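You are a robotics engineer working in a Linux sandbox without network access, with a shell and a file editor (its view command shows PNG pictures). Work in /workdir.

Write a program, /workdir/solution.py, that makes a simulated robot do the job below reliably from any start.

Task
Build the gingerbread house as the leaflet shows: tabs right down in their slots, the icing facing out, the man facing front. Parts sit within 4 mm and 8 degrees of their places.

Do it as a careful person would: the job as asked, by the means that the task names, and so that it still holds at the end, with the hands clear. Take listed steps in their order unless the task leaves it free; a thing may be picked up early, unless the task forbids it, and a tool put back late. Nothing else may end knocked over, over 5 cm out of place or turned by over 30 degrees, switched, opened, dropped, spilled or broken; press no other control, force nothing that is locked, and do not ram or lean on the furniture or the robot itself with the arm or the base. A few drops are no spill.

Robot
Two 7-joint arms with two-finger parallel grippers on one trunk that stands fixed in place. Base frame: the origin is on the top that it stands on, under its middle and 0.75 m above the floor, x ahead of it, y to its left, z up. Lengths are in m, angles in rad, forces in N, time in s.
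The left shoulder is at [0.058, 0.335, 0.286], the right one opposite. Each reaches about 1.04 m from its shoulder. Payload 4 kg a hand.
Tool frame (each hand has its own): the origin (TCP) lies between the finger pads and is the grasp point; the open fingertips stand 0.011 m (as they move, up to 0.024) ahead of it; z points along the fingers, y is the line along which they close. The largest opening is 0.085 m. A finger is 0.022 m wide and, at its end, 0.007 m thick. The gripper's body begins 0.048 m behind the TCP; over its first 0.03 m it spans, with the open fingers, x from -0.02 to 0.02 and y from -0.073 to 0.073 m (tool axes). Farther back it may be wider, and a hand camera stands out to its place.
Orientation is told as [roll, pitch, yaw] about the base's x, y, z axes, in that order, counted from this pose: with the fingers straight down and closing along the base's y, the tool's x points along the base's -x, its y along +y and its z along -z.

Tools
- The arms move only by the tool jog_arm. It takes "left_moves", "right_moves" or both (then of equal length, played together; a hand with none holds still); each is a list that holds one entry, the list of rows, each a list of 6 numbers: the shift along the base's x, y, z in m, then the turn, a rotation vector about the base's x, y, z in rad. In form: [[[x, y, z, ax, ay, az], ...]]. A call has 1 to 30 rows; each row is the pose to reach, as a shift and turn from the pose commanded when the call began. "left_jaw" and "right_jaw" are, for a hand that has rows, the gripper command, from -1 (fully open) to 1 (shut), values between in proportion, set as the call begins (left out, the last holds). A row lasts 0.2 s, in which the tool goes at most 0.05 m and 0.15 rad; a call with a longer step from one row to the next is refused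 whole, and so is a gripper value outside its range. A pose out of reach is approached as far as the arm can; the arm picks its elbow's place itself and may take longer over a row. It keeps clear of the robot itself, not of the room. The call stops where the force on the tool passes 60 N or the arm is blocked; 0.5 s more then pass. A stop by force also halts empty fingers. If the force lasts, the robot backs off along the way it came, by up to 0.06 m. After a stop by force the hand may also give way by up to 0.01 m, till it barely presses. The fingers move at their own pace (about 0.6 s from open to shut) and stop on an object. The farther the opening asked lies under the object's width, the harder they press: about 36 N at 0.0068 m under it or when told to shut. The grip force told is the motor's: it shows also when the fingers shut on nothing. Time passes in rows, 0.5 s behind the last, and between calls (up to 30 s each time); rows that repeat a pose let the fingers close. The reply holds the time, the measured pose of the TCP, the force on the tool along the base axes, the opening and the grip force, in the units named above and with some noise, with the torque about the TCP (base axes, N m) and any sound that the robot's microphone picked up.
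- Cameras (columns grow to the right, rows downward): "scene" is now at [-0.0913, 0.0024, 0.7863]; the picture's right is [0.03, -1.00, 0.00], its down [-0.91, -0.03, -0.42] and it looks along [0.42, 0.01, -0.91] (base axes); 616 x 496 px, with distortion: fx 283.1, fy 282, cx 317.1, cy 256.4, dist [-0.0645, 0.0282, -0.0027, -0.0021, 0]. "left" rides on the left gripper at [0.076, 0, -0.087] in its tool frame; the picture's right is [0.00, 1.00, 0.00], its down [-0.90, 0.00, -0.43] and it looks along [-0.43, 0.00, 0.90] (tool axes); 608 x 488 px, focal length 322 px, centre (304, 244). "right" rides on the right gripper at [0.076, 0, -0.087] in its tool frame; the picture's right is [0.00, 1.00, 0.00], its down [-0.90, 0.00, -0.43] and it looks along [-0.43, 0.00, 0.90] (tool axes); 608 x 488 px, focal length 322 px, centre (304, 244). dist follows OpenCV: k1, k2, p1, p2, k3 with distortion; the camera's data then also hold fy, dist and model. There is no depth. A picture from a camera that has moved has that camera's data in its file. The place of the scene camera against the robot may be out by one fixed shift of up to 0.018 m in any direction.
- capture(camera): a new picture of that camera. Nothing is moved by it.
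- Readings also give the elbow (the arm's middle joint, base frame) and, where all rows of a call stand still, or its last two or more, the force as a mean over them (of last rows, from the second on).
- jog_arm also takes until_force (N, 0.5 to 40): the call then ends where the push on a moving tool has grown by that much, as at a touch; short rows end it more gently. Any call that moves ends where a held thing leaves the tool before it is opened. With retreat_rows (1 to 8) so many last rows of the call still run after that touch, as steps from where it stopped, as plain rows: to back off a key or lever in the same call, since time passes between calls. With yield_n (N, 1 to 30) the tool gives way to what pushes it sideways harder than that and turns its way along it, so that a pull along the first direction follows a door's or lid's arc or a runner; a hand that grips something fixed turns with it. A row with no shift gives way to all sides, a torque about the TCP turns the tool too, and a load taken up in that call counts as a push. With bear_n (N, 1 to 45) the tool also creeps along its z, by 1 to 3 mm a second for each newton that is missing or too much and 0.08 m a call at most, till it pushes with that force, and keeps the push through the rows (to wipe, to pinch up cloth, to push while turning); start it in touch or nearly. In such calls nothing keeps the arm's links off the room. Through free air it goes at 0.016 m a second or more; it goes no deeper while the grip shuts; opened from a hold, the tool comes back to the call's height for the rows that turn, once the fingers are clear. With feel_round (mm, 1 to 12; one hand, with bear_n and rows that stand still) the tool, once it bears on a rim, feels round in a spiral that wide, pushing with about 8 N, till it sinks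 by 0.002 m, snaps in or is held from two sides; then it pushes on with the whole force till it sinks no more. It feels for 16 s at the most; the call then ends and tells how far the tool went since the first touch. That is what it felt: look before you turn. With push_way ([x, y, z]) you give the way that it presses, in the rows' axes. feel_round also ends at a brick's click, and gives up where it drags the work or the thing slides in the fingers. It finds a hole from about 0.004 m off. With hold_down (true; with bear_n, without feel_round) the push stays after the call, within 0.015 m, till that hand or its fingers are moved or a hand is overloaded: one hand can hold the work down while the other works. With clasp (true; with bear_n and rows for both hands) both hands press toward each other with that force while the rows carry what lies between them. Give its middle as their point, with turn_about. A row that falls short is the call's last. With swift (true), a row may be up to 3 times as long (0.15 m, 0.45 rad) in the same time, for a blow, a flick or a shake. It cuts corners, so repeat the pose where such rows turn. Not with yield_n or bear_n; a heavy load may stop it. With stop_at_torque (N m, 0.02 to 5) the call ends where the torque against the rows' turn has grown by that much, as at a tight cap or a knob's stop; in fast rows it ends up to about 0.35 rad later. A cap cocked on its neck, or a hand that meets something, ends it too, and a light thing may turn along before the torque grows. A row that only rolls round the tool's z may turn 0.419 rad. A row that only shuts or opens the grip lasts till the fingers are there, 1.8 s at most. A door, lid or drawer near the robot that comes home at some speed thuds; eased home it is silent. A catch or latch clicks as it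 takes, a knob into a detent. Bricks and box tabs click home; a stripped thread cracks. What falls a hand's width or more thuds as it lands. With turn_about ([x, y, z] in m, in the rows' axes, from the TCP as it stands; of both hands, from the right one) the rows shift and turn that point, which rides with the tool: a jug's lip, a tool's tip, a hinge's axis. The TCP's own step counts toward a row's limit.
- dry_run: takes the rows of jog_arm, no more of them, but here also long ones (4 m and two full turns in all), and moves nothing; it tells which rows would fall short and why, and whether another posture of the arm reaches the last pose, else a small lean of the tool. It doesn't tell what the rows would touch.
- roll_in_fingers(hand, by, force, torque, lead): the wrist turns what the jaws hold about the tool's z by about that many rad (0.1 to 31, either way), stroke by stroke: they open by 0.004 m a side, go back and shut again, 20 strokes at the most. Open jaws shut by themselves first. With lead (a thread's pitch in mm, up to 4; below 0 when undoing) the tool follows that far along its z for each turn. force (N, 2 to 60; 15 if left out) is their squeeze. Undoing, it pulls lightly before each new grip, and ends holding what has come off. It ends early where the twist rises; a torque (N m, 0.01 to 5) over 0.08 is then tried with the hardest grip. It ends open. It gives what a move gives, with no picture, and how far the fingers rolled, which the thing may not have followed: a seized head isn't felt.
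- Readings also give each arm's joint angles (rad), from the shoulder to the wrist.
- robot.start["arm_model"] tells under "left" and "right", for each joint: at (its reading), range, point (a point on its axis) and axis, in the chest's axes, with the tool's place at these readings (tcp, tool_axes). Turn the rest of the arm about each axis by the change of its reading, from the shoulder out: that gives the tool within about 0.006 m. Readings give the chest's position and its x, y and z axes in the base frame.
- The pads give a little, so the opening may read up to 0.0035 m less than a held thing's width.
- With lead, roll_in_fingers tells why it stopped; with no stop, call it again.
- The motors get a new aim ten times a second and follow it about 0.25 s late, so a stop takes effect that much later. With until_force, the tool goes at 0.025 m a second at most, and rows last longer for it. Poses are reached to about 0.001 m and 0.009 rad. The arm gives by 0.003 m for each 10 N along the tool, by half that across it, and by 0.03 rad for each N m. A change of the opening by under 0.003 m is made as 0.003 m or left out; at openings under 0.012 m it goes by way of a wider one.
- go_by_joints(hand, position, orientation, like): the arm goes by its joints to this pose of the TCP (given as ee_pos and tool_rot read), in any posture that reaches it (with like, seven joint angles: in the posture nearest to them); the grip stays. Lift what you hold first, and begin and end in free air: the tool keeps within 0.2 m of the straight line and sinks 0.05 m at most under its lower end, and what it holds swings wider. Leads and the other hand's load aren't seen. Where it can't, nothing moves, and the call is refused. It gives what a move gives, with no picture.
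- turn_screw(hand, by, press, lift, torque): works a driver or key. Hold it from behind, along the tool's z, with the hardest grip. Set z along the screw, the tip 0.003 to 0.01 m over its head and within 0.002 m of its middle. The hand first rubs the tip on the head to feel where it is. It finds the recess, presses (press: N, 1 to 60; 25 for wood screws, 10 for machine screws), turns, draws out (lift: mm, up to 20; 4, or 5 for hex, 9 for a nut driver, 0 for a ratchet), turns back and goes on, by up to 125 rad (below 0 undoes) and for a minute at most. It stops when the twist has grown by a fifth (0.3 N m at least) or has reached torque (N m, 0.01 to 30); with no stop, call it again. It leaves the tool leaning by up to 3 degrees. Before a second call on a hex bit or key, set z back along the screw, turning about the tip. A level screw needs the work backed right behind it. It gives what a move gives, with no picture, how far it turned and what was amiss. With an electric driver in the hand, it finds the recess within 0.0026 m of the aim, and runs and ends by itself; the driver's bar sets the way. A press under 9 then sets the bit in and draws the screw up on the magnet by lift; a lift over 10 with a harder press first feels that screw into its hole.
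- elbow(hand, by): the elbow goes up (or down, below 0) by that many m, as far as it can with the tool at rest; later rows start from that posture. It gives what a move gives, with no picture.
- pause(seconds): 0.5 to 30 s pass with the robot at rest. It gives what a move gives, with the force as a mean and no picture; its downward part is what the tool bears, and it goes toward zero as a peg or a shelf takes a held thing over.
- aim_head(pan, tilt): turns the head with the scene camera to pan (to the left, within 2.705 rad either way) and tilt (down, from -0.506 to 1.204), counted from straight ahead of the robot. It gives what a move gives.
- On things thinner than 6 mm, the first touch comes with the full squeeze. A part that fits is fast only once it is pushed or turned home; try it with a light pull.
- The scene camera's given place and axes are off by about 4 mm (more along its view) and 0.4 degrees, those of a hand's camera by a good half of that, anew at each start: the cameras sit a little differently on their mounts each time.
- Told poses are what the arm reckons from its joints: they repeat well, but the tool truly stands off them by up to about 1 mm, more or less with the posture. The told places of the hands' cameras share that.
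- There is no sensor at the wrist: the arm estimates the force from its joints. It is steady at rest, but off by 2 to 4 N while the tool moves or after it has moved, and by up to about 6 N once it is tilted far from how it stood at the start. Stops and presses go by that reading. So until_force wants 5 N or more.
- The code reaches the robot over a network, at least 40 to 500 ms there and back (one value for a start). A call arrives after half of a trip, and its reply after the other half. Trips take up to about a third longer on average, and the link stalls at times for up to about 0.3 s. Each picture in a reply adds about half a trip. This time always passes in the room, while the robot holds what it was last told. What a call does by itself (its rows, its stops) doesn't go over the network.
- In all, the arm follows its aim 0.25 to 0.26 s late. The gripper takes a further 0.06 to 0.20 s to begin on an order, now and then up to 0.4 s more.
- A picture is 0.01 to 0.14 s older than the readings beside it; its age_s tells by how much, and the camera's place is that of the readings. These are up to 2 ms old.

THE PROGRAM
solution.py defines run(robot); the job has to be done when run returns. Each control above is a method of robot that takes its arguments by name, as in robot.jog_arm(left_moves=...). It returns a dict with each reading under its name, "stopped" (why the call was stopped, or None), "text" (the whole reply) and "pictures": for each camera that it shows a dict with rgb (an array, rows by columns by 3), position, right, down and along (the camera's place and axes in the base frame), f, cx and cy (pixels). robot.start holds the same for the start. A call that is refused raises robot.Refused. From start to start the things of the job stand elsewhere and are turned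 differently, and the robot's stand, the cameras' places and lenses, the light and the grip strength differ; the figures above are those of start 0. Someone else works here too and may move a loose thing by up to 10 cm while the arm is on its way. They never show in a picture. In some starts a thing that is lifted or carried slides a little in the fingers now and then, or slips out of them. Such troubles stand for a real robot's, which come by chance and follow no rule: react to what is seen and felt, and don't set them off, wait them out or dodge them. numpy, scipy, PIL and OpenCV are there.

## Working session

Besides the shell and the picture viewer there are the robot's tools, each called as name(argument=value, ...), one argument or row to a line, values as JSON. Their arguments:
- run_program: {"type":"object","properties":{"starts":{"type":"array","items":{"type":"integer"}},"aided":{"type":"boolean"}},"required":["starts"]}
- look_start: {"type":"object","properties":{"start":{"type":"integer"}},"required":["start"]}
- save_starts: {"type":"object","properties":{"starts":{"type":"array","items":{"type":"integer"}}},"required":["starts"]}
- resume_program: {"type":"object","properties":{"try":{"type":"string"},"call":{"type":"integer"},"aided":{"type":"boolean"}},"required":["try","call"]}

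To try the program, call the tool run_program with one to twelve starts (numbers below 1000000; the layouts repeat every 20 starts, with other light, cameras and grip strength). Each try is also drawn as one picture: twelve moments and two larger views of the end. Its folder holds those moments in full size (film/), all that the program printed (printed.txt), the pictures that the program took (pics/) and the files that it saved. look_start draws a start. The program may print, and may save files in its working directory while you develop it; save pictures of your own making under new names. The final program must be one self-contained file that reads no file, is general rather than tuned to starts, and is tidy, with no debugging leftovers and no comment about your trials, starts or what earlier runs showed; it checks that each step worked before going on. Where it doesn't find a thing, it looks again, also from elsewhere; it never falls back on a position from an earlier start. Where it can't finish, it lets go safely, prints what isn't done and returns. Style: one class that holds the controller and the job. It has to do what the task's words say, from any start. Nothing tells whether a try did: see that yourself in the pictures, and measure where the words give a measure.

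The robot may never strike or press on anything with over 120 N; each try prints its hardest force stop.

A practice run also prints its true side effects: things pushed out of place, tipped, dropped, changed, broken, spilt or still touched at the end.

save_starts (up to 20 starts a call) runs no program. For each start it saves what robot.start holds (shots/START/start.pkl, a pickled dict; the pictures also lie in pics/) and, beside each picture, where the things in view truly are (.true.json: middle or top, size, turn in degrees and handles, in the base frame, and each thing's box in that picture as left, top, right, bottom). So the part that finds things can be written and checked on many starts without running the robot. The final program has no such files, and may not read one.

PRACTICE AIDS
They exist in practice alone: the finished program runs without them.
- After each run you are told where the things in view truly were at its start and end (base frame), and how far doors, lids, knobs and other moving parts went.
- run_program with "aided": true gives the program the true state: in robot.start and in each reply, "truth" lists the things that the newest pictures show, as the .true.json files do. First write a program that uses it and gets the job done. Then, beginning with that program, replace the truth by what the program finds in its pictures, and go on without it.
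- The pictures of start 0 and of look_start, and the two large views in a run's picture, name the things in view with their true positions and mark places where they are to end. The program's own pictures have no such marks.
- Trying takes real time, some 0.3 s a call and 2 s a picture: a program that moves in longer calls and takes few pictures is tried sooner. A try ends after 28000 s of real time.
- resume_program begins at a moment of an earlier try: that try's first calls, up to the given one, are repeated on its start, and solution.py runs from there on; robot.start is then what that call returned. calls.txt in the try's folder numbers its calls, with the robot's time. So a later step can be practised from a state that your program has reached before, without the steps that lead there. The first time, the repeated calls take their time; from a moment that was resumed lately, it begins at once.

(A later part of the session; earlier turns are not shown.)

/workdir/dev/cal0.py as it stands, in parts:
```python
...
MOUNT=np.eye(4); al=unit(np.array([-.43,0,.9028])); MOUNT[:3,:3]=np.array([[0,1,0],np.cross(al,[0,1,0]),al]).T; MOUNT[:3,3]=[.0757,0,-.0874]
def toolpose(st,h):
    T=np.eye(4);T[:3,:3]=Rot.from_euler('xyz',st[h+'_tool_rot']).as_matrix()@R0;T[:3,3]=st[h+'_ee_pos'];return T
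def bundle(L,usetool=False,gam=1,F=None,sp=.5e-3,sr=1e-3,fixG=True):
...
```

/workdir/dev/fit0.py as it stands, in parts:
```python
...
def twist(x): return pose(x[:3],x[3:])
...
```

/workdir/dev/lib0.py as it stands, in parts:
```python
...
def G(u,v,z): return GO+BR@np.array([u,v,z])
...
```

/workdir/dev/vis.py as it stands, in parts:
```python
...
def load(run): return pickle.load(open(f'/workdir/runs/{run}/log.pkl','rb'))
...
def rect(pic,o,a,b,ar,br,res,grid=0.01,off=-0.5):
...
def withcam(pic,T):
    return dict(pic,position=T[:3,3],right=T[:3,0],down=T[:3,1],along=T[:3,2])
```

```bash
cd /workdir; cat dev/fit0.py; cat dev/cal0.py; cat dev/mont.py; cat solution.py | tail -90
```

```text
import numpy as np, cv2
from types import SimpleNamespace as NS
from scipy.spatial.transform import Rotation as Rot
from scipy.ndimage import map_coordinates
MM=1e-3
def pose(t=(0,0,0),r=(0,0,0)):
    T=np.eye(4); T[:3,:3]=Rot.from_rotvec(r).as_matrix(); T[:3,3]=t; return T
def twist(x): return pose(x[:3],x[3:])
def untwist(T): return np.r_[T[:3,3],Rot.from_matrix(T[:3,:3]).as_rotvec()]
def inv(T):
    I=np.eye(4); I[:3,:3]=T[:3,:3].T; I[:3,3]=-T[:3,:3].T@T[:3,3]; return I
def app(T,P): return np.asarray(P)@T[:3,:3].T+T[:3,3]
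def unit(v): return v/np.maximum(np.linalg.norm(v,axis=-1,keepdims=True),1e-12)
def campose(pic):
    T=np.eye(4); T[:3,:3]=Rot.from_matrix(np.array([pic['right'],pic['down'],pic['along']]).T).as_matrix(); T[:3,3]=pic['position']; return T
def pix(pic,Pc):
    x=Pc[...,0]/Pc[...,2]; y=Pc[...,1]/Pc[...,2]
    return np.stack([pic['cx']-.5+pic['f']*x,pic['cy']-.5+pic['f']*y],-1)
def sample(img,uv):
    s=uv.shape[:-1]; uv=uv.reshape(-1,2)
    return np.stack([map_coordinates(img[...,c],[uv[:,1],uv[:,0]],order=1,mode='nearest') for c in range(3)],-1).reshape(*s,3)
def line_samples(pts,closed,step=2.,trim=1.):
    pts=np.array(pts,float); P=[];T=[];I=[]
    for i in range(len(pts)-(0 if closed else 1)):
        a,b=pts[i],pts[(i+1)%len(pts)]; l=np.linalg.norm(b-a); t=min(trim,l/2)
        n=max(1,int((l-2*t)/step)+1)
        s=(t+(l-2*t)*(np.arange(n)+.5)/n)/l
        P.append(a+s[:,None]*(b-a));T.append(np.tile((b-a)/l,(n,1)));I+= [i]*n
    return np.vstack(P),np.vstack(T),np.array(I)
def rect_(cx,cy,w,h): return [(cx-w/2,cy-h/2),(cx+w/2,cy-h/2),(cx+w/2,cy+h/2),(cx-w/2,cy+h/2)]
def circ(cx,cy,r,n=16): return [(cx+r*np.cos(a),cy+r*np.sin(a)) for a in np.arange(n)*2*np.pi/n]
SL=[(0,72,61,8.2),(0,-28,61,8.2),(51,22,8.2,51),(-51,22,8.2,51),(92,-68,19,8.2),(-92,-68,19,8.2),(-36,-78,19,8.2)]
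HO=[(103.5,30,2.5),(-103.5,30,2.5)]
DO=[(12,-46,7.5),(16,-63,7.5),(12,-80,7.5)]
def ground_feats():
    F=[]
    def add(P,T,I,z,ch,r,name,sg=1):
        n=len(P); P=np.c_[P,np.full(n,z)]*MM; T=np.c_[T,np.zeros(n)]; N=sg*np.c_[T[:,1],-T[:,0],np.zeros(n)]
        F.append((P,T,N,np.tile(ch,(n,1)),np.full(n,r*MM),[f'{name}.{i}' for i in I]))
    for k,s in enumerate(SL): add(*line_samples(rect_(*s),1,trim=1.5),24,[1,0,-1],0,f'slot{k}')
    for k,s in enumerate(HO): add(*line_samples(circ(*s,8),1),24,[1,0,-1],0,f'hole{k}')
    for k,s in enumerate(DO): add(*line_samples(circ(*s),1),25,[0,-.3,-1],0,f'dot{k}')
    for sg in (1,-1): add(*line_samples(rect_(0,0,240,190),1,5,15),24.5,[0,-.3,-1],1.5,f'ice{sg}',sg)
    return NS(**dict(zip(['P','T','N','ch','r','name'],[np.concatenate([f[i] for f in F]) for i in range(6)])))
def measure(pic,img,C,F,reach):
    P=app(C,F.P);T=F.T@C[:3,:3].T;N=F.N@C[:3,:3].T
    n3=unit(np.cross(T,P)); n3*=np.sign((n3*N).sum(1))[:,None]
    P=P+F.r[:,None]*n3
    uv=pix(pic,P); n2=unit(n3[:,:2]); t2=np.c_[-n2[:,1],n2[:,0]]
    ok=(P[:,2]>0.03)&(uv[:,0]>6)&(uv[:,0]<601)&(uv[:,1]>6)&(uv[:,1]<481)
    s=np.arange(-reach-2,reach+2.01,.5)
    prof=sum(sample(img,uv[:,None]+s[None,:,None]*n2[:,None]+k*t2[:,None]) for k in (-1,0,1))/3
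    f=(prof*F.ch[:,None]).sum(-1)
    g=f[:,2:]-f[:,:-2]; s1=s[1:-1]
    gi=g[:,2:-2]; si=s1[2:-2]
    peak=(gi>=g[:,1:-3])&(gi>g[:,3:-1])&(gi>6)
    sc=np.where(peak,gi*np.exp(-.5*(si/reach)**2),0); j=sc.argmax(1); i=np.arange(len(j))
    ok&=sc[i,j]>0
    a,b,c=g[i,j],g[i,j+2],g[i,j+4]
    d=si[j]+np.clip((a-c)/(2*np.minimum(a-2*b+c,-1e-6)),-1,1)
    return ok,P,uv,n2,d
def jac_cam(pic,P,n2):
    g=np.c_[n2[:,0],n2[:,1],-(n2*P[:,:2]).sum(1)/P[:,2]]*pic['f']/P[:,2:]
    return g
def jac(g,P,Tcf):
    gf=g@Tcf[:3,:3]; Pf=app(inv(Tcf),P)
    return np.c_[gf,np.cross(Pf,gf)]
import sys; sys.path.insert(0,'/workdir/dev')
from vis import *
from fit0 import *
MOUNT=np.eye(4); al=unit(np.array([-.43,0,.9028])); MOUNT[:3,:3]=np.array([[0,1,0],np.cross(al,[0,1,0]),al]).T; MOUNT[:3,3]=[.0757,0,-.0874]
def toolpose(st,h):
    T=np.eye(4);T[:3,:3]=Rot.from_euler('xyz',st[h+'_tool_rot']).as_matrix()@R0;T[:3,3]=st[h+'_ee_pos'];return T
def bundle(L,usetool=False,gam=1,F=None,sp=.5e-3,sr=1e-3,fixG=True):
    F=F or ground_feats(); GT=pose(GO,[0,0,np.pi/4])
    n=len(L); x=np.zeros((n+2,6)); sig=np.array([[3e-3]*3+[.006]*3]+[[1e-5 if fixG else .01]*2+[1e-5]*3+[1e-5 if fixG else .1]]+[[sp]*3+[sr]*3]*n)
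    imgs=[255*(l['pic']['rgb'].astype(np.float32)/255)**gam for l in L]
    for it,reach in enumerate([7,6,5,4,3,2,2,2]):
        H=np.diag(1/sig.ravel()**2); b=-x.ravel()/sig.ravel()**2; out=[];cams=[]
        for k,l in enumerate(L):
            told=toolpose(l['state'],l['cam'])@MOUNT if usetool else campose(l['pic'])
            tool=told@inv(MOUNT)@twist(x[k+2]); Tc=tool@twist(x[0])@MOUNT; Tg=GT@twist(x[1]); cams.append(Tc)
            ok,P,uv,n2,d=measure(l['pic'],imgs[k],inv(Tc)@Tg,F,reach)
            dark=cv2.erode((cv2.morphologyEx((l['pic']['rgb'].max(2)<70).astype(np.uint8),cv2.MORPH_OPEN,np.ones((25,25)))==0).astype(np.uint8),np.ones((21,21)))
            ok[ok]&=dark[uv[ok,1].astype(int),uv[ok,0].astype(int)]>0
            g=jac_cam(l['pic'],P,n2)
            J=np.zeros((len(P),x.size)); J[:,:6]=-jac(g,P,inv(MOUNT)); J[:,6:12]=jac(g,P,inv(Tc)@Tg); J[:,6*k+12:6*k+18]=J[:,:6]
            w=ok/(1+(d/(reach*.3))**2)**2/1.0**2
            H+=J.T@(w[:,None]*J); b+=J.T@(w*d)
            sc=np.abs((g*(F.N@(inv(Tc)@Tg)[:3,:3].T)).sum(1))
            out.append((ok,d,d/sc*1000))
        x+=np.linalg.solve(H,b).reshape(-1,6)
    return x,out,cams,F
if __name__=='__main__':
    np.set_printoptions(precision=2,suppress=True,linewidth=200)
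    L=load('005_start8')
    for usetool,gam in ((0,1),(1,1),(0,2.2)):
        x,out,cams,F=bundle(L,usetool,gam)
        print('mount',x[0]*1000,'view rms',np.sqrt((x[2:]**2).mean(0))*1000,'res',np.median(np.concatenate([np.abs(d[ok]) for ok,d,_ in out])))
        if not usetool:
          for nm in dict.fromkeys(n.split('.')[0] for n in F.name):
            o=[]
            for e in dict.fromkeys(n for n in F.name if n.startswith(nm+'.')):
                v=np.concatenate([m[ok&(F.name==e)] for ok,d,m in out]); o.append(np.median(v))
            print(nm,np.array(o))
import sys,pickle,numpy as np,cv2
run=sys.argv[1]; idx=eval(sys.argv[2]); out=sys.argv[3]; rot=int(sys.argv[4]) if len(sys.argv)>4 else 1
sc=float(sys.argv[5]) if len(sys.argv)>5 else 1
L=pickle.load(open(run+'/log.pkl','rb'))
ims=[]
for i in idx:
    im=L[i]['pic']['rgb'][:,:,::-1].copy()
    if rot: im=im[::-1,::-1].copy()
    im=cv2.resize(im,(int(608*sc),int(488*sc)),interpolation=cv2.INTER_CUBIC)
    cv2.putText(im,f"{i} {L[i]['tag']}",(5,20),0,0.6,(255,0,0),2); ims.append(im)
n=max(1,int(3.1//sc)); n=min(n,len(ims))
while len(ims)%n: ims.append(np.zeros_like(ims[0]))
cv2.imwrite(out,np.vstack([np.hstack(ims[i:i+n]) for i in range(0,len(ims),n)]))
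        n=max(1,int(np.ceil(max(np.linalg.norm(p-p0)/step,np.linalg.norm(rv)/astep))))
        if n>28:
            s.go(h,(p+p0)/2,Rot.from_rotvec(rv/2).as_matrix()@Ra,step,astep,jaw,0,**kw)
            return s.go(h,p,R,step,astep,jaw,hold,**kw)
        rows=[list(map(float,np.r_[(p-p0)*k/n,rv*k/n])) for k in list(range(1,n+1))+[n]*hold]
        a={h+'_moves':[rows]}
        if jaw is not None: a[h+'_jaw']=jaw
        rep=s.note(s.r.jog_arm(**a,**kw))
        q,Q=s.pose(h)
        e=np.linalg.norm(q-p); ea=np.linalg.norm(Rot.from_matrix(Q@R.T).as_rotvec())
        if rep['stopped'] or e>0.004 or ea>0.03:
            print('SHORT',h,rep['stopped'],round(e,4),round(ea,3),[l for l in rep['text'].split(chr(10)) if 'reach' in l]); s.cmd[h]=(q,Q)
            if 'until_force' not in kw and e>0.01: s.save(); raise RuntimeError('short')
        else: s.cmd[h]=(p,R)
        if s.v: print(h,'t',rep['t'],'err %.4f %.4f'%(e,ea),rep[h+'_joint angles'],rep[h+'_elbow'],list(rep.get('pictures',{})))
        return rep
    def jgo(s,h,p,R,like=None):
        o=Rot.from_matrix(R@R0.T).as_euler('xyz')
        kw={} if like is None else {'like':list(map(float,like))}
        try:
            rep=s.note(s.r.go_by_joints(hand=h,position=list(map(float,p)),orientation=list(map(float,o)),**kw))
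        except s.r.Refused as e:
            print('REFUSED',e); return
        print(rep['text'])
        s.cmd[h]=s.pose(h)
        return rep
    def cap(s,c,tag=''):
        rep=s.r.capture(camera=c)
        s.log.append(dict(tag=tag,cam=c,pic=rep['pictures'][c],state={k:v for k,v in s.last.items() if k not in('pictures','arm_model')},rep={k:v for k,v in rep.items() if k!='pictures'}))
        return rep
    def save(s):
        pickle.dump(s.log,open('log.pkl','wb'))
BO=np.array([0.435,0.032,0]); BR=rz(np.pi/4)
def B(u,v,z): return BO+BR@np.array([u,v,z])
def camtool(c,yaw,pitch_down):
    # tool pose with the camera at c, heading yaw, looking pitch_down below level
    R=rz(yaw)@ry(-(np.pi/2-np.arctan2(.43,.9)-pitch_down))@R0
    return np.array(c)-R@np.array([0.076,0,-0.087]),R
GO=BR@np.array([0.325,-0.25,0])
def G(u,v,z): return GO+BR@np.array([u,v,z])
def jaw(w): return float(np.clip(1-2*w/0.085,-1,1))
def TR(psi): return rz(np.radians(psi))@R0
def watch(target,psi,los=45,dist=0.28,off=10):
    D=np.radians
    d=np.array([np.cos(D(psi))*np.cos(D(los)),np.sin(D(psi))*np.cos(D(los)),-np.sin(D(los))])
    return camtool(np.array(target)-dist*d,D(psi),D(los-off))
def say(rep,tag,h='left'):
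    print(tag,rep['stopped'],np.round(BR.T@(np.array(rep[h+'_ee_pos'])-GO),4),rep[h+'_tool_rot'],'F',rep[h+'_ft_force'],'w',rep[h+'_gripper_width'],rep[h+'_grasp_force'],[l for l in rep['text'].split('\n') if ':' not in l or 'sound' in l or 'stop' in l])
def tr(rep,*names):
    for t in rep.get('truth',[]):
        if any(n in t['name'] for n in names): print('   T',t['name'],np.round(BR.T@(np.array(t['centre'])-GO),4),t.get('yaw'),t.get('tilt'),t.get('foot_top_z'))
def run(robot):
    d=Dev(robot); D=np.radians
    p,R=d.cmd['right']
    d.go('right',p+[0,0,0.06],R)
    d.jgo('right',G(-0.05,-0.25,0.3),TR(135),like=[-0.5,0.5,0,1.5,0,1.2,-1.3])
    d.go('left',G(0.3,0.05,0.33),TR(45))
    for psi,los,dist in ((135,50,.25),(135,75,.22),(180,65,.25),(225,70,.22),(90,60,.25)):
        d.go('right',*watch(G(0,0,0.024),psi,los,dist)); d.cap('right','calib')
    d.go('right',G(-0.05,-0.2,0.25),TR(135))
    def show(name,src,psi0,zg,w,zc,dist,psis):
        d.go('right',*watch(G(-0.15,-0.2,0.25),135,8,dist,6))
        d.go('left',G(*src,0.27),TR(psi0),jaw=jaw(0.03))
        d.go('left',G(*src,zg),TR(psi0),step=0.025)
        for k in range(3):
            d.go('left',G(*src,zg),TR(psi0),jaw=jaw(.016),hold=2)
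            say(d.go('left',G(*src,zg),TR(psi0),jaw=jaw(w/1000),hold=5),name+' grip')
        d.go('left',G(*src,zg+0.02),TR(psi0),step=0.007)
        d.go('left',G(*src,0.27),TR(psi0))
        d.go('left',G(0,0.02,0.27),TR(psis[0]))
        d.go('right',*watch(G(0,0.02,0.27-zg+zc),135,8,dist,6))
        for psi in psis:
            d.go('left',G(0,0.02,0.27),TR(psi)); d.cap('right',f'{name} {psi} {zg}')
        d.go('right',*watch(G(-0.15,-0.2,0.25),135,8,dist,6))
        d.go('left',G(0,0.02,0.27),TR(psi0))
        d.go('left',G(*src,0.27),TR(psi0))
        d.go('left',G(*src,zg+0.02),TR(psi0),hold=3)
        r=d.go('left',G(*src,zg+0.0005),TR(psi0),step=0.004,hold=3); say(r,'back')
        d.go('left',G(*src,zg),TR(psi0),jaw=jaw(0.02),hold=3)
        d.go('left',G(*src,0.27),TR(psi0))
    show('wall',(0.23,-0.015),45,0.087,7.33,0.04,0.21,(45,135))
    show('fir',(0.28,-0.14),45,0.100,7.33,0.05,0.21,(45,135))
    show('lolli',(0.195,-0.14),45,0.090,9,0.045,0.21,(45,135))
    show('man',(-0.195,-0.15),45,0.100,9.67,0.045,0.21,(45,135))
    show('roof',(0.365,0.025),135,0.098,9,0.045,0.21,(225,135))
    show('door',(-0.24,-0.035),45,0.134,7.33,0.07,0.21,(45,135))
    d.go('left',G(0,0.02,0.15),TR(45),jaw=jaw(.02))
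    d.go('right',*watch(G(0,0.02,0.25),135,8,0.33,6)); d.cap('right','hand')
    d.go('left',G(0,0.02,0.15),TR(135),jaw=-1); d.cap('right','hand')
    d.save()
```

```bash
cd /workdir; cat > dev/shape1.py <<'EOF'
import sys; sys.path.insert(0,'/workdir/dev')
from cal0 import *
L=load('008_start8')
x,out,cams,F=bundle(L[:5],1,2.2)
print(x[0]*1000)
ims=[]
for l in L[5:17:2]:
    name,psi,zg=l['tag'].split(); zg=float(zg)
    Tc=toolpose(l['state'],'right')@twist(x[0])@MOUNT
    pic=withcam(l['pic'],Tc)
    tcp=np.array(l['state']['left_ee_pos'])
    o=tcp-[0,0,zg-0.0124]
    hw={'wall':.052,'fir':.035,'lolli':.025,'man':.03,'roof':.082,'door':.082}[name]
    h={'wall':.07,'fir':.09,'lolli':.08,'man':.082,'roof':.082,'door':.135}[name]
    im=rect(pic,o-V*0.004,U,Z,(-hw,hw),(-.005,h),0.00015 if hw<.06 else .0002,0.005 if hw<.04 else 0.01)
    cv2.imwrite(f'/tmp/s_{name}.png',im); print(name,im.shape)
def hs(ns,out):
    ims=[cv2.imread(f'/tmp/s_{n}.png') for n in ns]; H=max(i.shape[0] for i in ims)
    cv2.imwrite(out,np.hstack([np.pad(i,((H-i.shape[0],0),(0,4),(0,0))) for i in ims]))
hs(['fir','lolli','man'],'m0.png'); hs(['wall','roof'],'m1.png')
EOF
python3 dev/shape1.py; python3 dev/mont.py runs/008_start8 "[6,8,10,12,14,16,17,18,13]" m2.png 1 1
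```

```text
[ 0.90063502  1.33319769  0.87607594 -0.52337294 -1.78463887 -1.39308398]
wall (501, 694, 3)
fir (634, 467, 3)
lolli (567, 334, 3)
man (581, 400, 3)
roof (435, 820, 3)
door (700, 820, 3)
```

View /workdir/m0.png

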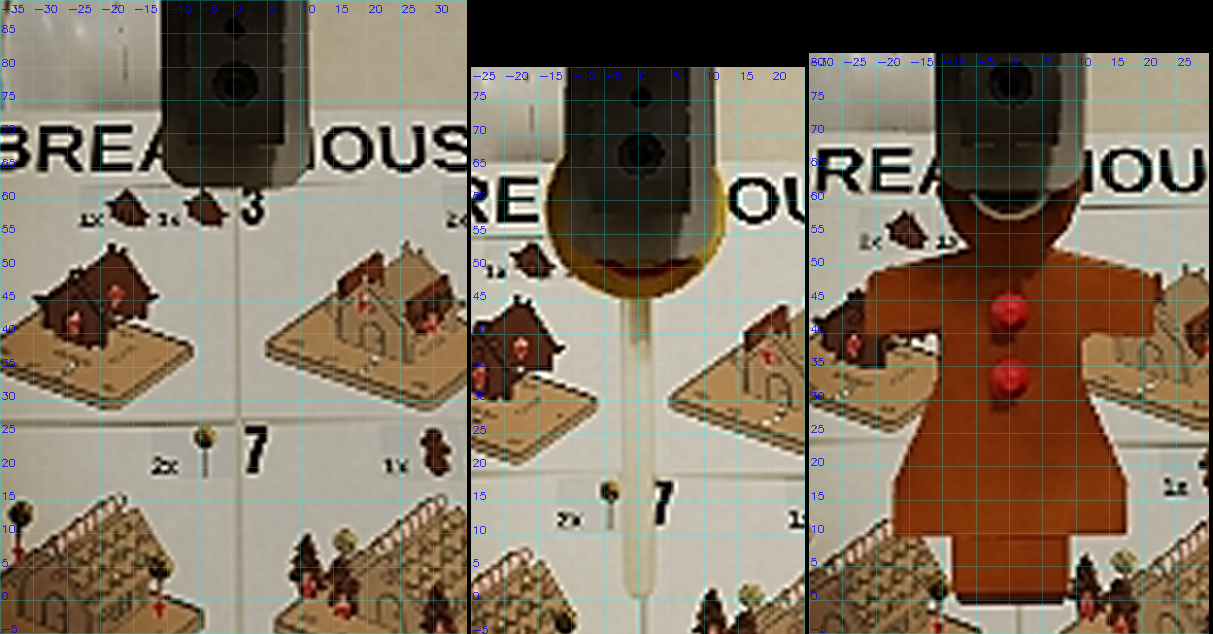

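View /workdir/m1.png

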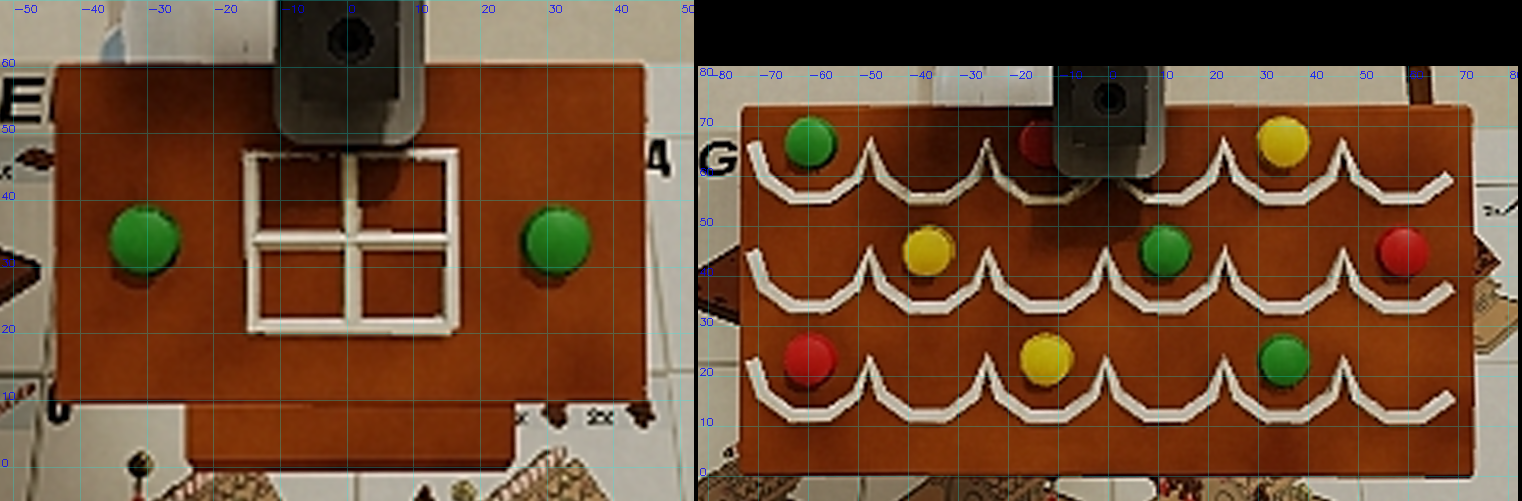

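View /workdir/m2.png

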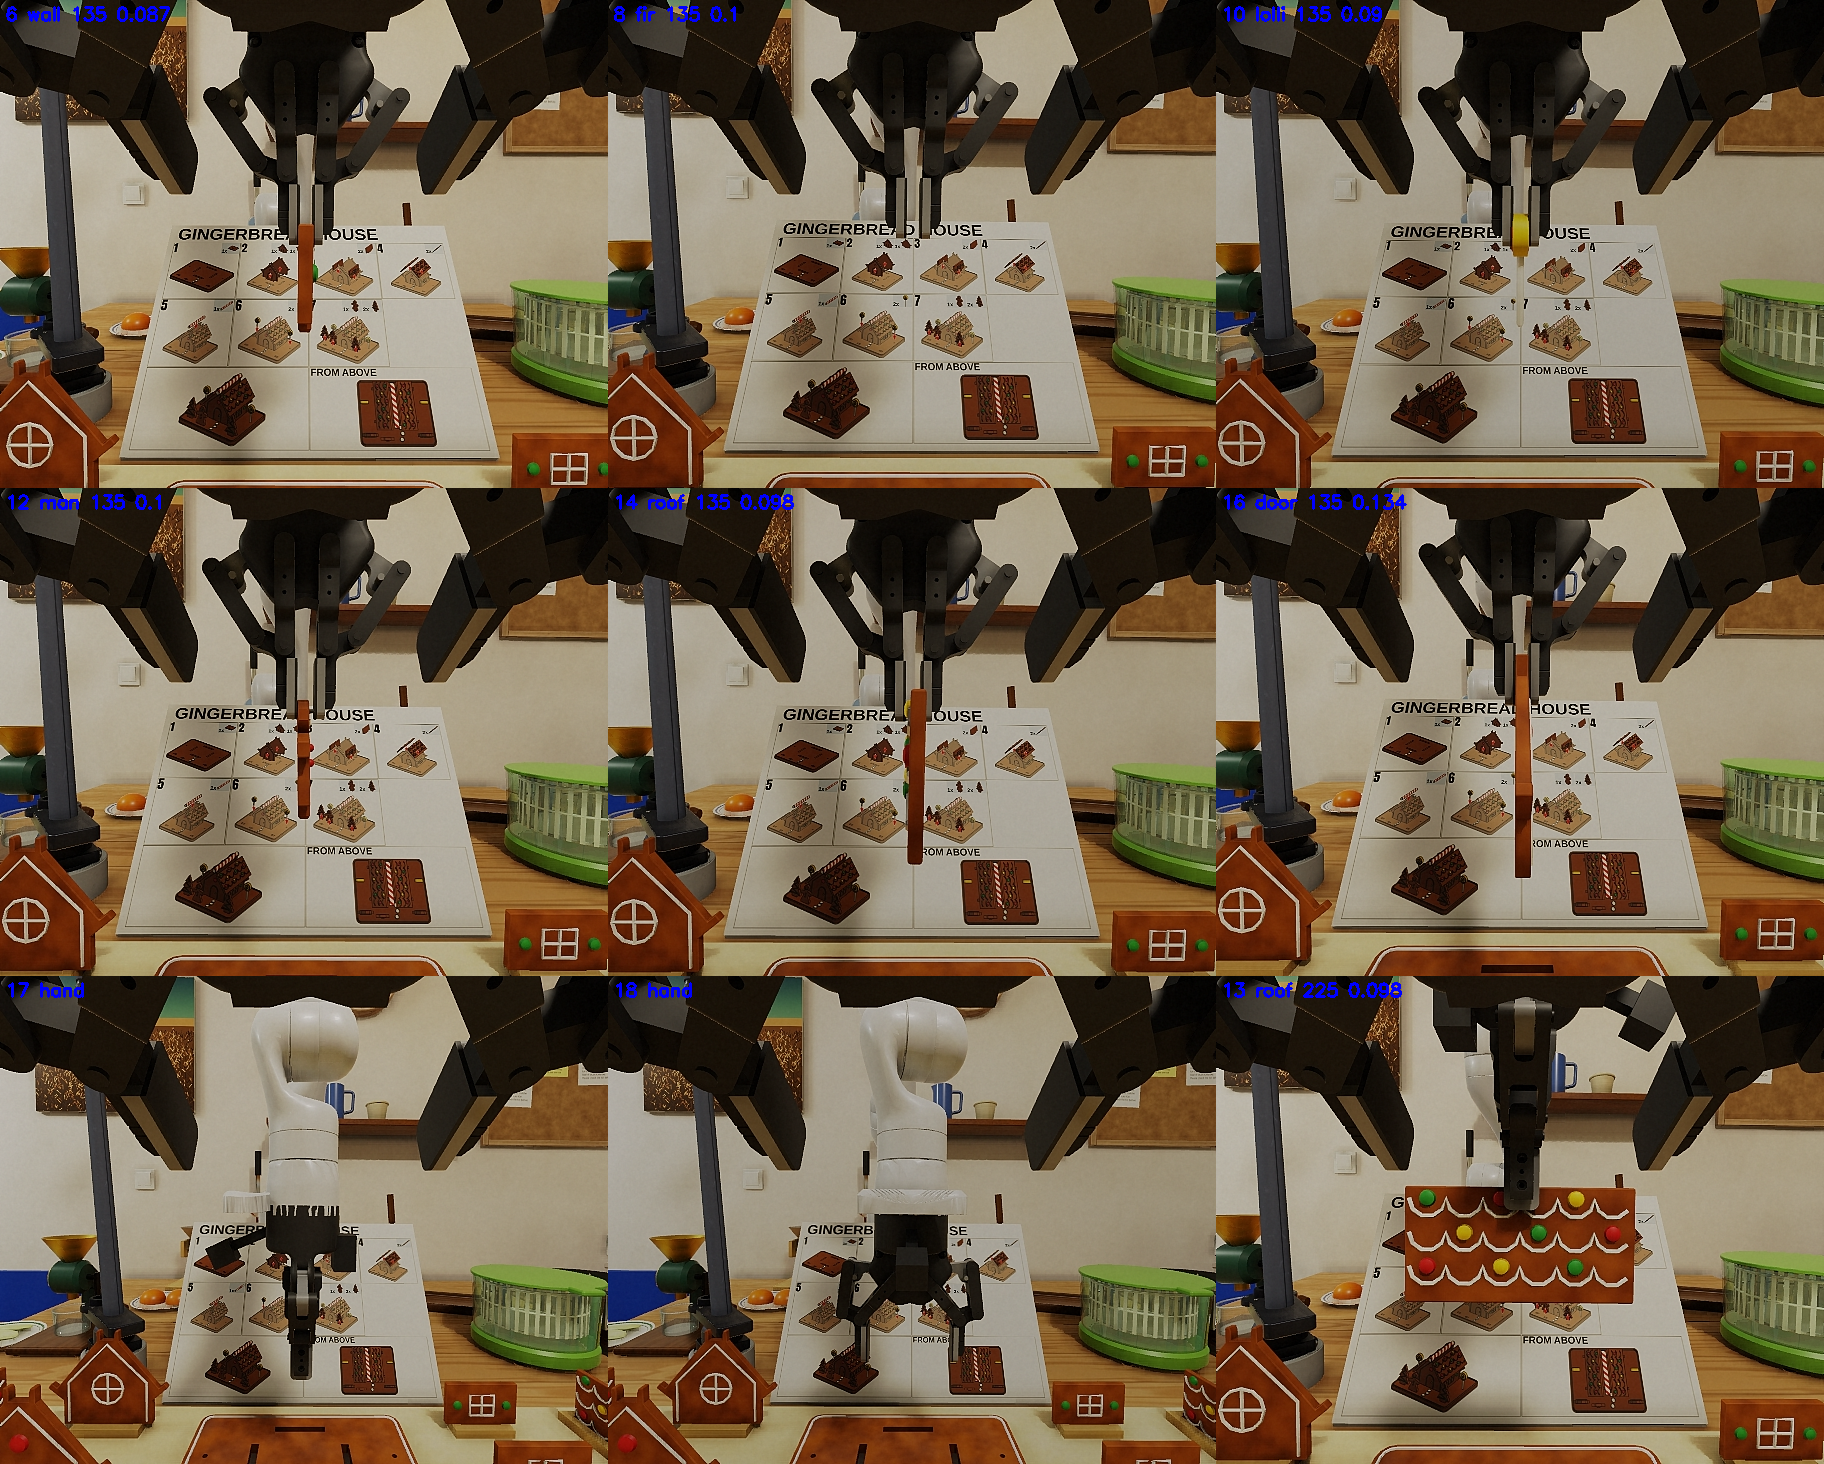

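```bash
cd /workdir
ls -la --time-style=full-iso runs/006_start*/printed.txt runs/006_start*/calls.txt; ls runs/008_start8; cat runs/008_start8/printed.txt | head -60; python3 - <<'EOF'
import json
for t in json.load(open('shots/8/pics/000_scene.true.json')) if isinstance(json.load(open('shots/8/pics/000_scene.true.json')),list) else json.load(open('shots/8/pics/000_scene.true.json')).items(): print(t)
EOF
python3 dev/mont.py runs/003_start8 "[15,16,17,18,19,20,21,22,0]" m2.png 1 1
```

```text
-rw-r--r-- 1 agent agent 2910 1970-01-01 00:00:00.000000000 +0000 runs/006_start10/calls.txt
-rw-r--r-- 1 agent agent  742 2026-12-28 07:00:39.883112847 +0000 runs/006_start10/printed.txt
-rw-r--r-- 1 agent agent 2910 1970-01-01 00:00:00.000000000 +0000 runs/006_start12/calls.txt
-rw-r--r-- 1 agent agent  739 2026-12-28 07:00:42.303104817 +0000 runs/006_start12/printed.txt
-rw-r--r-- 1 agent agent 2912 1970-01-01 00:00:00.000000000 +0000 runs/006_start8/calls.txt
-rw-r--r-- 1 agent agent  742 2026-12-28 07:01:29.504214449 +0000 runs/006_start8/printed.txt
calls.txt
film
film.png
log.pkl
pics
printed.txt
solution.py
t: 6.4
left_ee_pos: [0.4198, 0.1876, 0.3569]
left_tool_rot: [0.0, 0.0, 0.0]
left_ft_force: [-0.1, 0.0, 0.1]
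left_ft_torque: [0.0, -0.01, 0.0]
left_gripper_width: 0.0851
left_grasp_force: 0.2
left_joint angles: [-0.045, 0.216, -0.534, 1.485, 0.11, 1.47, 2.653]
left_elbow: [0.1469, 0.3401, 0.6969]
right_ee_pos: [0.548, -0.159, 0.3]
right_tool_rot: [0.0, 0.002, 2.356]
right_ft_force: [-0.6, -1.7, -0.1]
right_ft_torque: [0.25, -0.04, 0.16]
right_gripper_width: 0.0851
right_grasp_force: 0.2
right_joint angles: [0.047, 0.567, -0.534, 1.185, 0.279, 1.459, -1.326]
right_elbow: [0.283, -0.3262, 0.643]
chest position: [0.0001, -0.0, 0.2859]
chest axes: [[1.0, 0.0, 0.0], [0.0, 1.0, 0.0], [0.0, 0.0, 1.0]]
head pan, tilt: [-0.028, 1.084]
wall grip None [ 0.2299 -0.0155  0.0871] [-0.002, 0.004, 0.787] F [0.0, -0.1, 0.0] w 0.0076 4.2 []
wall grip None [ 0.2299 -0.0155  0.087 ] [-0.002, 0.004, 0.787] F [0.0, 0.0, 0.0] w 0.0079 2.3 []
wall grip None [ 0.2299 -0.0155  0.087 ] [-0.002, 0.004, 0.787] F [0.1, -0.1, -0.1] w 0.0079 1.6 []
SHORT right None 0.0064 0.004 ['right hand out of reach, approached as far as the arm can: row 7 (row 7: joint 6 at its end (1 is at the shoulder); short by 0.006 m and 0.0 rad)']
back None [ 0.2301 -0.0148  0.088 ] [0.004, -0.004, 0.785] F [0.8, 0.7, -1.3] w 0.0079 1.1 []
fir grip None [ 0.2799 -0.1401  0.1001] [0.0, 0.002, 0.785] F [1.1, 0.1, -0.1] w 0.0079 1.1 []
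fir grip None [ 0.2799 -0.1401  0.1   ] [0.0, 0.002, 0.785] F [1.1, 0.2, -0.1] w 0.0079 0.2 []
fir grip None [ 0.2799 -0.1401  0.1   ] [0.0, 0.002, 0.785] F [1.1, 0.1, -0.2] w 0.0079 0.1 []
back None [ 0.2801 -0.1399  0.1008] [-0.002, 0.0, 0.786] F [1.2, 0.5, -0.2] w 0.0079 0.0 []
lolli grip None [ 0.1949 -0.1399  0.0896] [-0.002, 0.0, 0.786] F [0.5, 0.1, -0.8] w 0.0096 4.8 []
lolli grip None [ 0.1949 -0.1399  0.0896] [-0.002, 0.0, 0.786] F [0.5, 0.1, -0.7] w 0.0096 3.3 []
lolli grip None [ 0.1949 -0.1398  0.0895] [-0.002, 0.0, 0.786] F [0.5, 0.1, -0.6] w 0.0096 2.7 []
back None [ 0.1949 -0.1401  0.0905] [0.0, -0.002, 0.784] F [0.6, -0.4, 0.1] w 0.0096 2.3 []
man grip None [-0.195  -0.1499  0.1   ] [0.0, -0.002, 0.784] F [0.9, 0.0, 0.3] w 0.0109 4.3 []
man grip None [-0.195  -0.1499  0.0999] [0.0, -0.002, 0.784] F [0.8, 0.1, 0.2] w 0.0109 4.8 []
man grip None [-0.195  -0.1499  0.0999] [0.0, -0.002, 0.784] F [0.9, 0.0, 0.2] w 0.0109 5.3 []
back None [-0.1948 -0.1501  0.1008] [0.0, 0.0, 0.789] F [0.7, 0.2, -0.3] w 0.0109 4.9 []
roof grip None [0.3651 0.0247 0.098 ] [0.002, 0.003, 2.358] F [0.3, 0.1, -1.0] w 0.0099 1.9 []
roof grip None [0.3651 0.0248 0.098 ] [0.002, 0.003, 2.358] F [0.4, 0.1, -0.6] w 0.0099 1.0 []
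roof grip None [0.3651 0.0248 0.0979] [0.002, 0.003, 2.36] F [0.5, 0.1, -0.4] w 0.0096 5.4 []
back None [0.3649 0.0247 0.0982] [-0.001, 0.0, 2.36] F [0.0, 0.0, -1.2] w 0.0096 5.4 []
door grip None [-0.2396 -0.035   0.134 ] [-0.002, 0.002, 0.785] F [0.9, 0.3, -0.5] w 0.0076 2.6 []
door grip None [-0.2396 -0.035   0.134 ] [-0.002, 0.002, 0.785] F [0.9, 0.2, -0.5] w 0.0079 1.1 []
door grip None [-0.2396 -0.035   0.1339] [-0.002, 0.002, 0.785] F [1.0, 0.2, -0.6] w 0.0079 1.1 []
back None [-0.24   -0.035   0.1346] [0.001, 0.0, 0.783] F [1.3, -0.1, 0.2] w 0.0079 1.3 []
('time_s', 0.0)
('things', [{'name': 'door gable', 'centre': [0.263, -0.143, 0.076], 'size': [0.149, 0.011, 0.128], 'yaw': 45.0, 'tilt': 0, 'foot_top_z': [0.012, 0.141], 'box': [347, 248, 396, 289]}, {'name': 'window gable', 'centre': [0.173, -0.053, 0.076], 'size': [0.149, 0.008, 0.128], 'yaw': 45.0, 'tilt': 0, 'foot_top_z': [0.012, 0.141], 'box': [312, 282, 362, 326]}, {'name': 'gingerbread wall', 'centre': [0.581, 0.204, 0.043], 'size': [0.09, 0.011, 0.062], 'yaw': 45.0, 'tilt': 0, 'foot_top_z': [0.012, 0.075], 'box': [226, 161, 252, 190]}, {'name': 'gingerbread wall', 'centre': [0.507, 0.278, 0.043], 'size': [0.09, 0.011, 0.062], 'yaw': 45.0, 'tilt': 0, 'foot_top_z': [0.012, 0.075], 'box': [198, 181, 224, 212]}, {'name': 'gingerbread fir', 'centre': [0.315, -0.251, 0.054], 'size': [0.052, 0.008, 0.084], 'yaw': 45.0, 'tilt': 0, 'foot_top_z': [0.012, 0.097], 'box': [399, 241, 417, 261]}, {'name': 'gingerbread fir', 'centre': [0.704, 0.152, 0.054], 'size': [0.052, 0.008, 0.084], 'yaw': 45.0, 'tilt': 0, 'foot_top_z': [0.012, 0.097], 'box': [254, 132, 266, 154]}, {'name': 'gingerbread man', 'centre': [0.376, -0.192, 0.05], 'size': [0.044, 0.011, 0.076], 'yaw': 45.0, 'tilt': 0, 'foot_top_z': [0.012, 0.088], 'box':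 [376, 222, 392, 241]}, {'name': 'gingerbread roof', 'centre': [0.121, -0.197, 0.05], 'size': [0.15, 0.01, 0.076], 'yaw': 135.0, 'tilt': 0, 'foot_top_z': [0.012, 0.088], 'box': [377, 297, 425, 354]}, {'name': 'gingerbread roof', 'centre': [0.646, 0.328, 0.05], 'size': [0.15, 0.01, 0.076], 'yaw': -45.0, 'tilt': 0, 'foot_top_z': [0.012, 0.088], 'box': [174, 137, 222, 181]}, {'name': 'candy stick', 'centre': [0.524, -0.057, 0.02], 'size': [0.14, 0.016, 0.016], 'yaw': 45.0, 'tilt': 5, 'foot_top_z': [0.011, 0.029], 'box': [310, 180, 349, 211]}, {'name': 'lollipop', 'centre': [0.643, 0.092, 0.049], 'size': [0.028, 0.01, 0.074], 'yaw': 45.0, 'tilt': 0, 'foot_top_z': [0.012, 0.086], 'box': [274, 147, 282, 165]}, {'name': 'lollipop', 'centre': [0.76, 0.209, 0.049], 'size': [0.028, 0.01, 0.074], 'yaw': 45.0, 'tilt': 0, 'foot_top_z': [0.012, 0.086], 'box': [237, 122, 246, 139]}, {'name': 'gingerbread leaflet', 'centre': [0.23, 0.237, 0.133], 'size': [0.42, 0.193, 0.265], 'yaw': 45.0, 'tilt': 0, 'foot_top_z': [0.0, 0.265], 'box': [98, 196, 305, 382]}, {'name': 'gingerbread ground', 'centre': [0.407, 0.053, 0.019], 'size': [0.25, 0.2, 0.014], 'yaw': 45.0, 'tilt': 0, 'foot_top_z': [0.012, 0.026], 'box': [236, 185, 348, 282]}, {'name': 'gingerbread work board', 'centre': [0.435, 0.032, 0.013], 'size': [0.86, 0.35, 0.026], 'yaw': 45.0, 'tilt': 0, 'foot_top_z': [0.0, 0.026], 'box': [162, 122, 462, 379]}])
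```

View /workdir/m2.png

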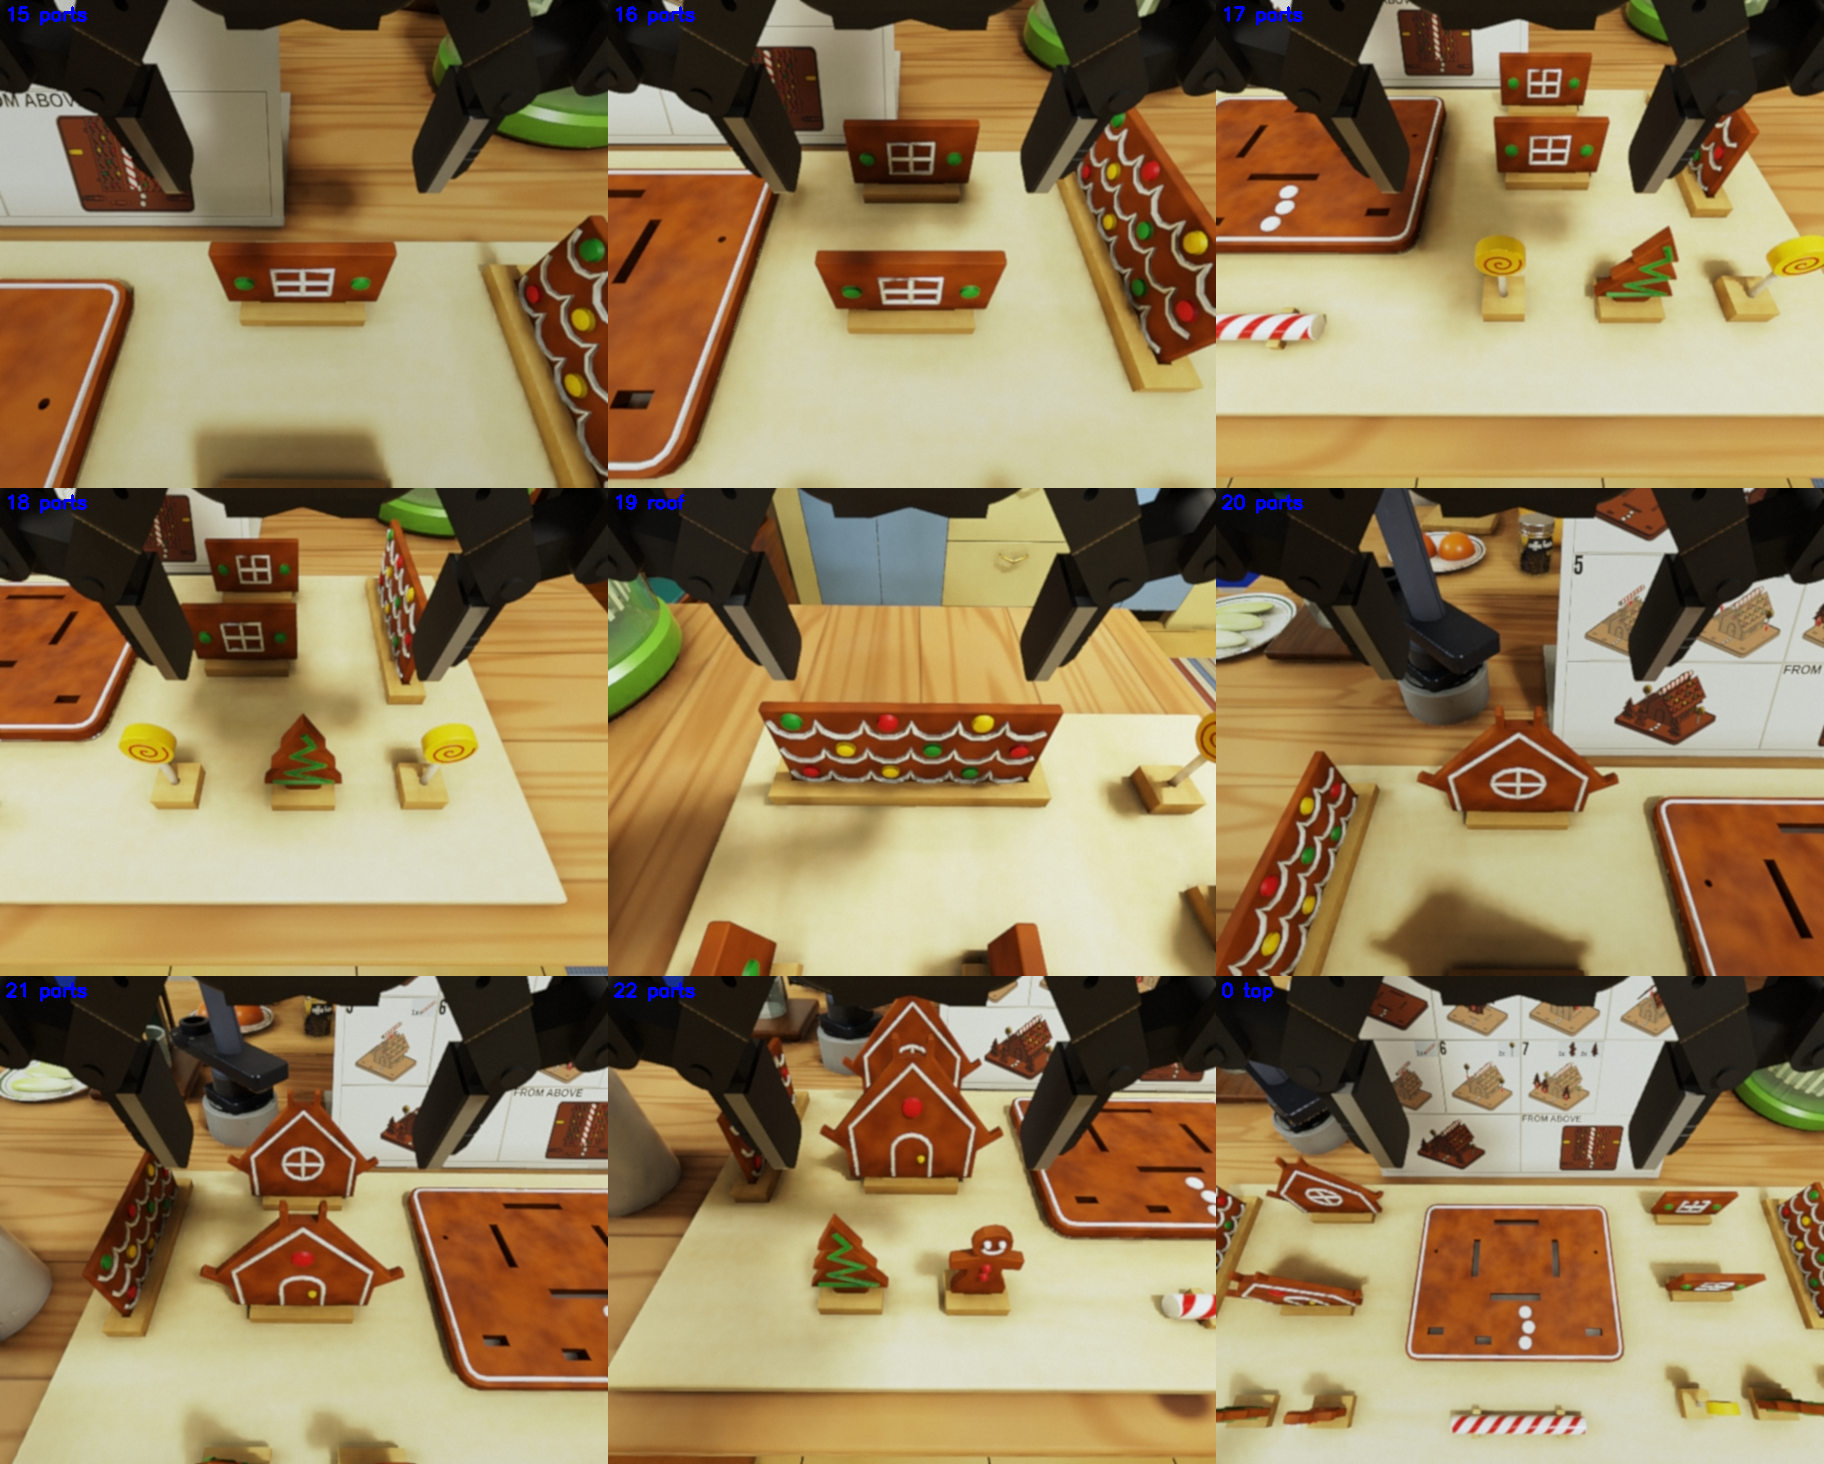

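```bash
cd /workdir; cat > dev/shape2.py <<'EOF'
import sys; sys.path.insert(0,'/workdir/dev')
from cal0 import *
L=load('003_start8')
print([(i,l['tag'],l['cam']) for i,l in enumerate(L)])
S=[L[i] for i in (0,16,17,20,21,22)]
x,out,cams,F=bundle(S,1,2.2)
print(x*1000)
def view(i,u,v,hw,h,res,grid):
    l=L[i]; Tc=toolpose(l['state'],l['cam'])@twist(x[0])@MOUNT
    return rect(withcam(l['pic'],Tc),G(u,v-.004,.0124),U,Z,(-hw,hw),(0,h),res,grid)
def hs(ims,out):
    H=max(i.shape[0] for i in ims)
    cv2.imwrite(out,np.hstack([np.pad(i,((H-i.shape[0],0),(0,4),(0,0))) for i in ims]))
hs([view(18,.28,-.14,.032,.095,.00013,.005),view(22,-.28,-.15,.032,.095,.00013,.005),view(22,-.195,-.15,.028,.095,.00013,.005),view(17,.195,-.141,.02,.095,.00013,.005)],'m0.png')
hs([cv2.imread('/tmp/s_door.png'),view(21,-.24,.09,.082,.135,.0002,.01)],'m1.png')
EOF
python3 dev/shape2.py
```

```text
[(0, 'top', 'left'), (1, 'leaf', 'left'), (2, 'leaf', 'left'), (3, 'leaf', 'left'), (4, 'leaf', 'left'), (5, 'leaf', 'left'), (6, 'leaf', 'left'), (7, 'leaf', 'left'), (8, 'leaf', 'left'), (9, 'leaf', 'left'), (10, 'ground', 'left'), (11, 'ground', 'left'), (12, 'ground', 'left'), (13, 'ground', 'left'), (14, 'ground', 'left'), (15, 'parts', 'left'), (16, 'parts', 'left'), (17, 'parts', 'left'), (18, 'parts', 'left'), (19, 'roof', 'left'), (20, 'parts', 'left'), (21, 'parts', 'left'), (22, 'parts', 'left')]
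[[ 1.51298244e+00 -2.36569812e-01  7.41649707e-01  2.79424188e+00
  -3.92551820e+00 -1.88501796e+00]
 [-3.40361841e-06  4.63406551e-06  4.55479278e-05  7.89883413e-06
   4.91120026e-05 -6.64744760e-05]
 [-2.64398557e-01  6.96815511e-02 -2.63917518e-02 -6.13924045e-02
  -3.92322108e-01  1.02179309e-01]
 [-1.98082741e-01 -1.41076175e-01  4.72482040e-02  1.15136723e-01
  -2.37838264e-01 -9.06657955e-02]
 [-1.12063936e-03 -4.31319729e-02 -1.04510772e-01  3.96673589e-02
   1.40569081e-01  1.71353065e-01]
 [ 3.61928081e-02  8.89610420e-02  1.18744319e-01 -2.13436823e-01
   7.40366067e-03 -8.98121316e-02]
 [ 3.55447268e-01 -1.82594279e-02  8.39408501e-02 -4.29993159e-02
   3.66337987e-01  6.27665344e-02]
 [ 1.13989152e-01  3.72535994e-02 -9.84294683e-02  2.40642291e-01
   6.80747093e-03 -2.08182591e-01]]
```

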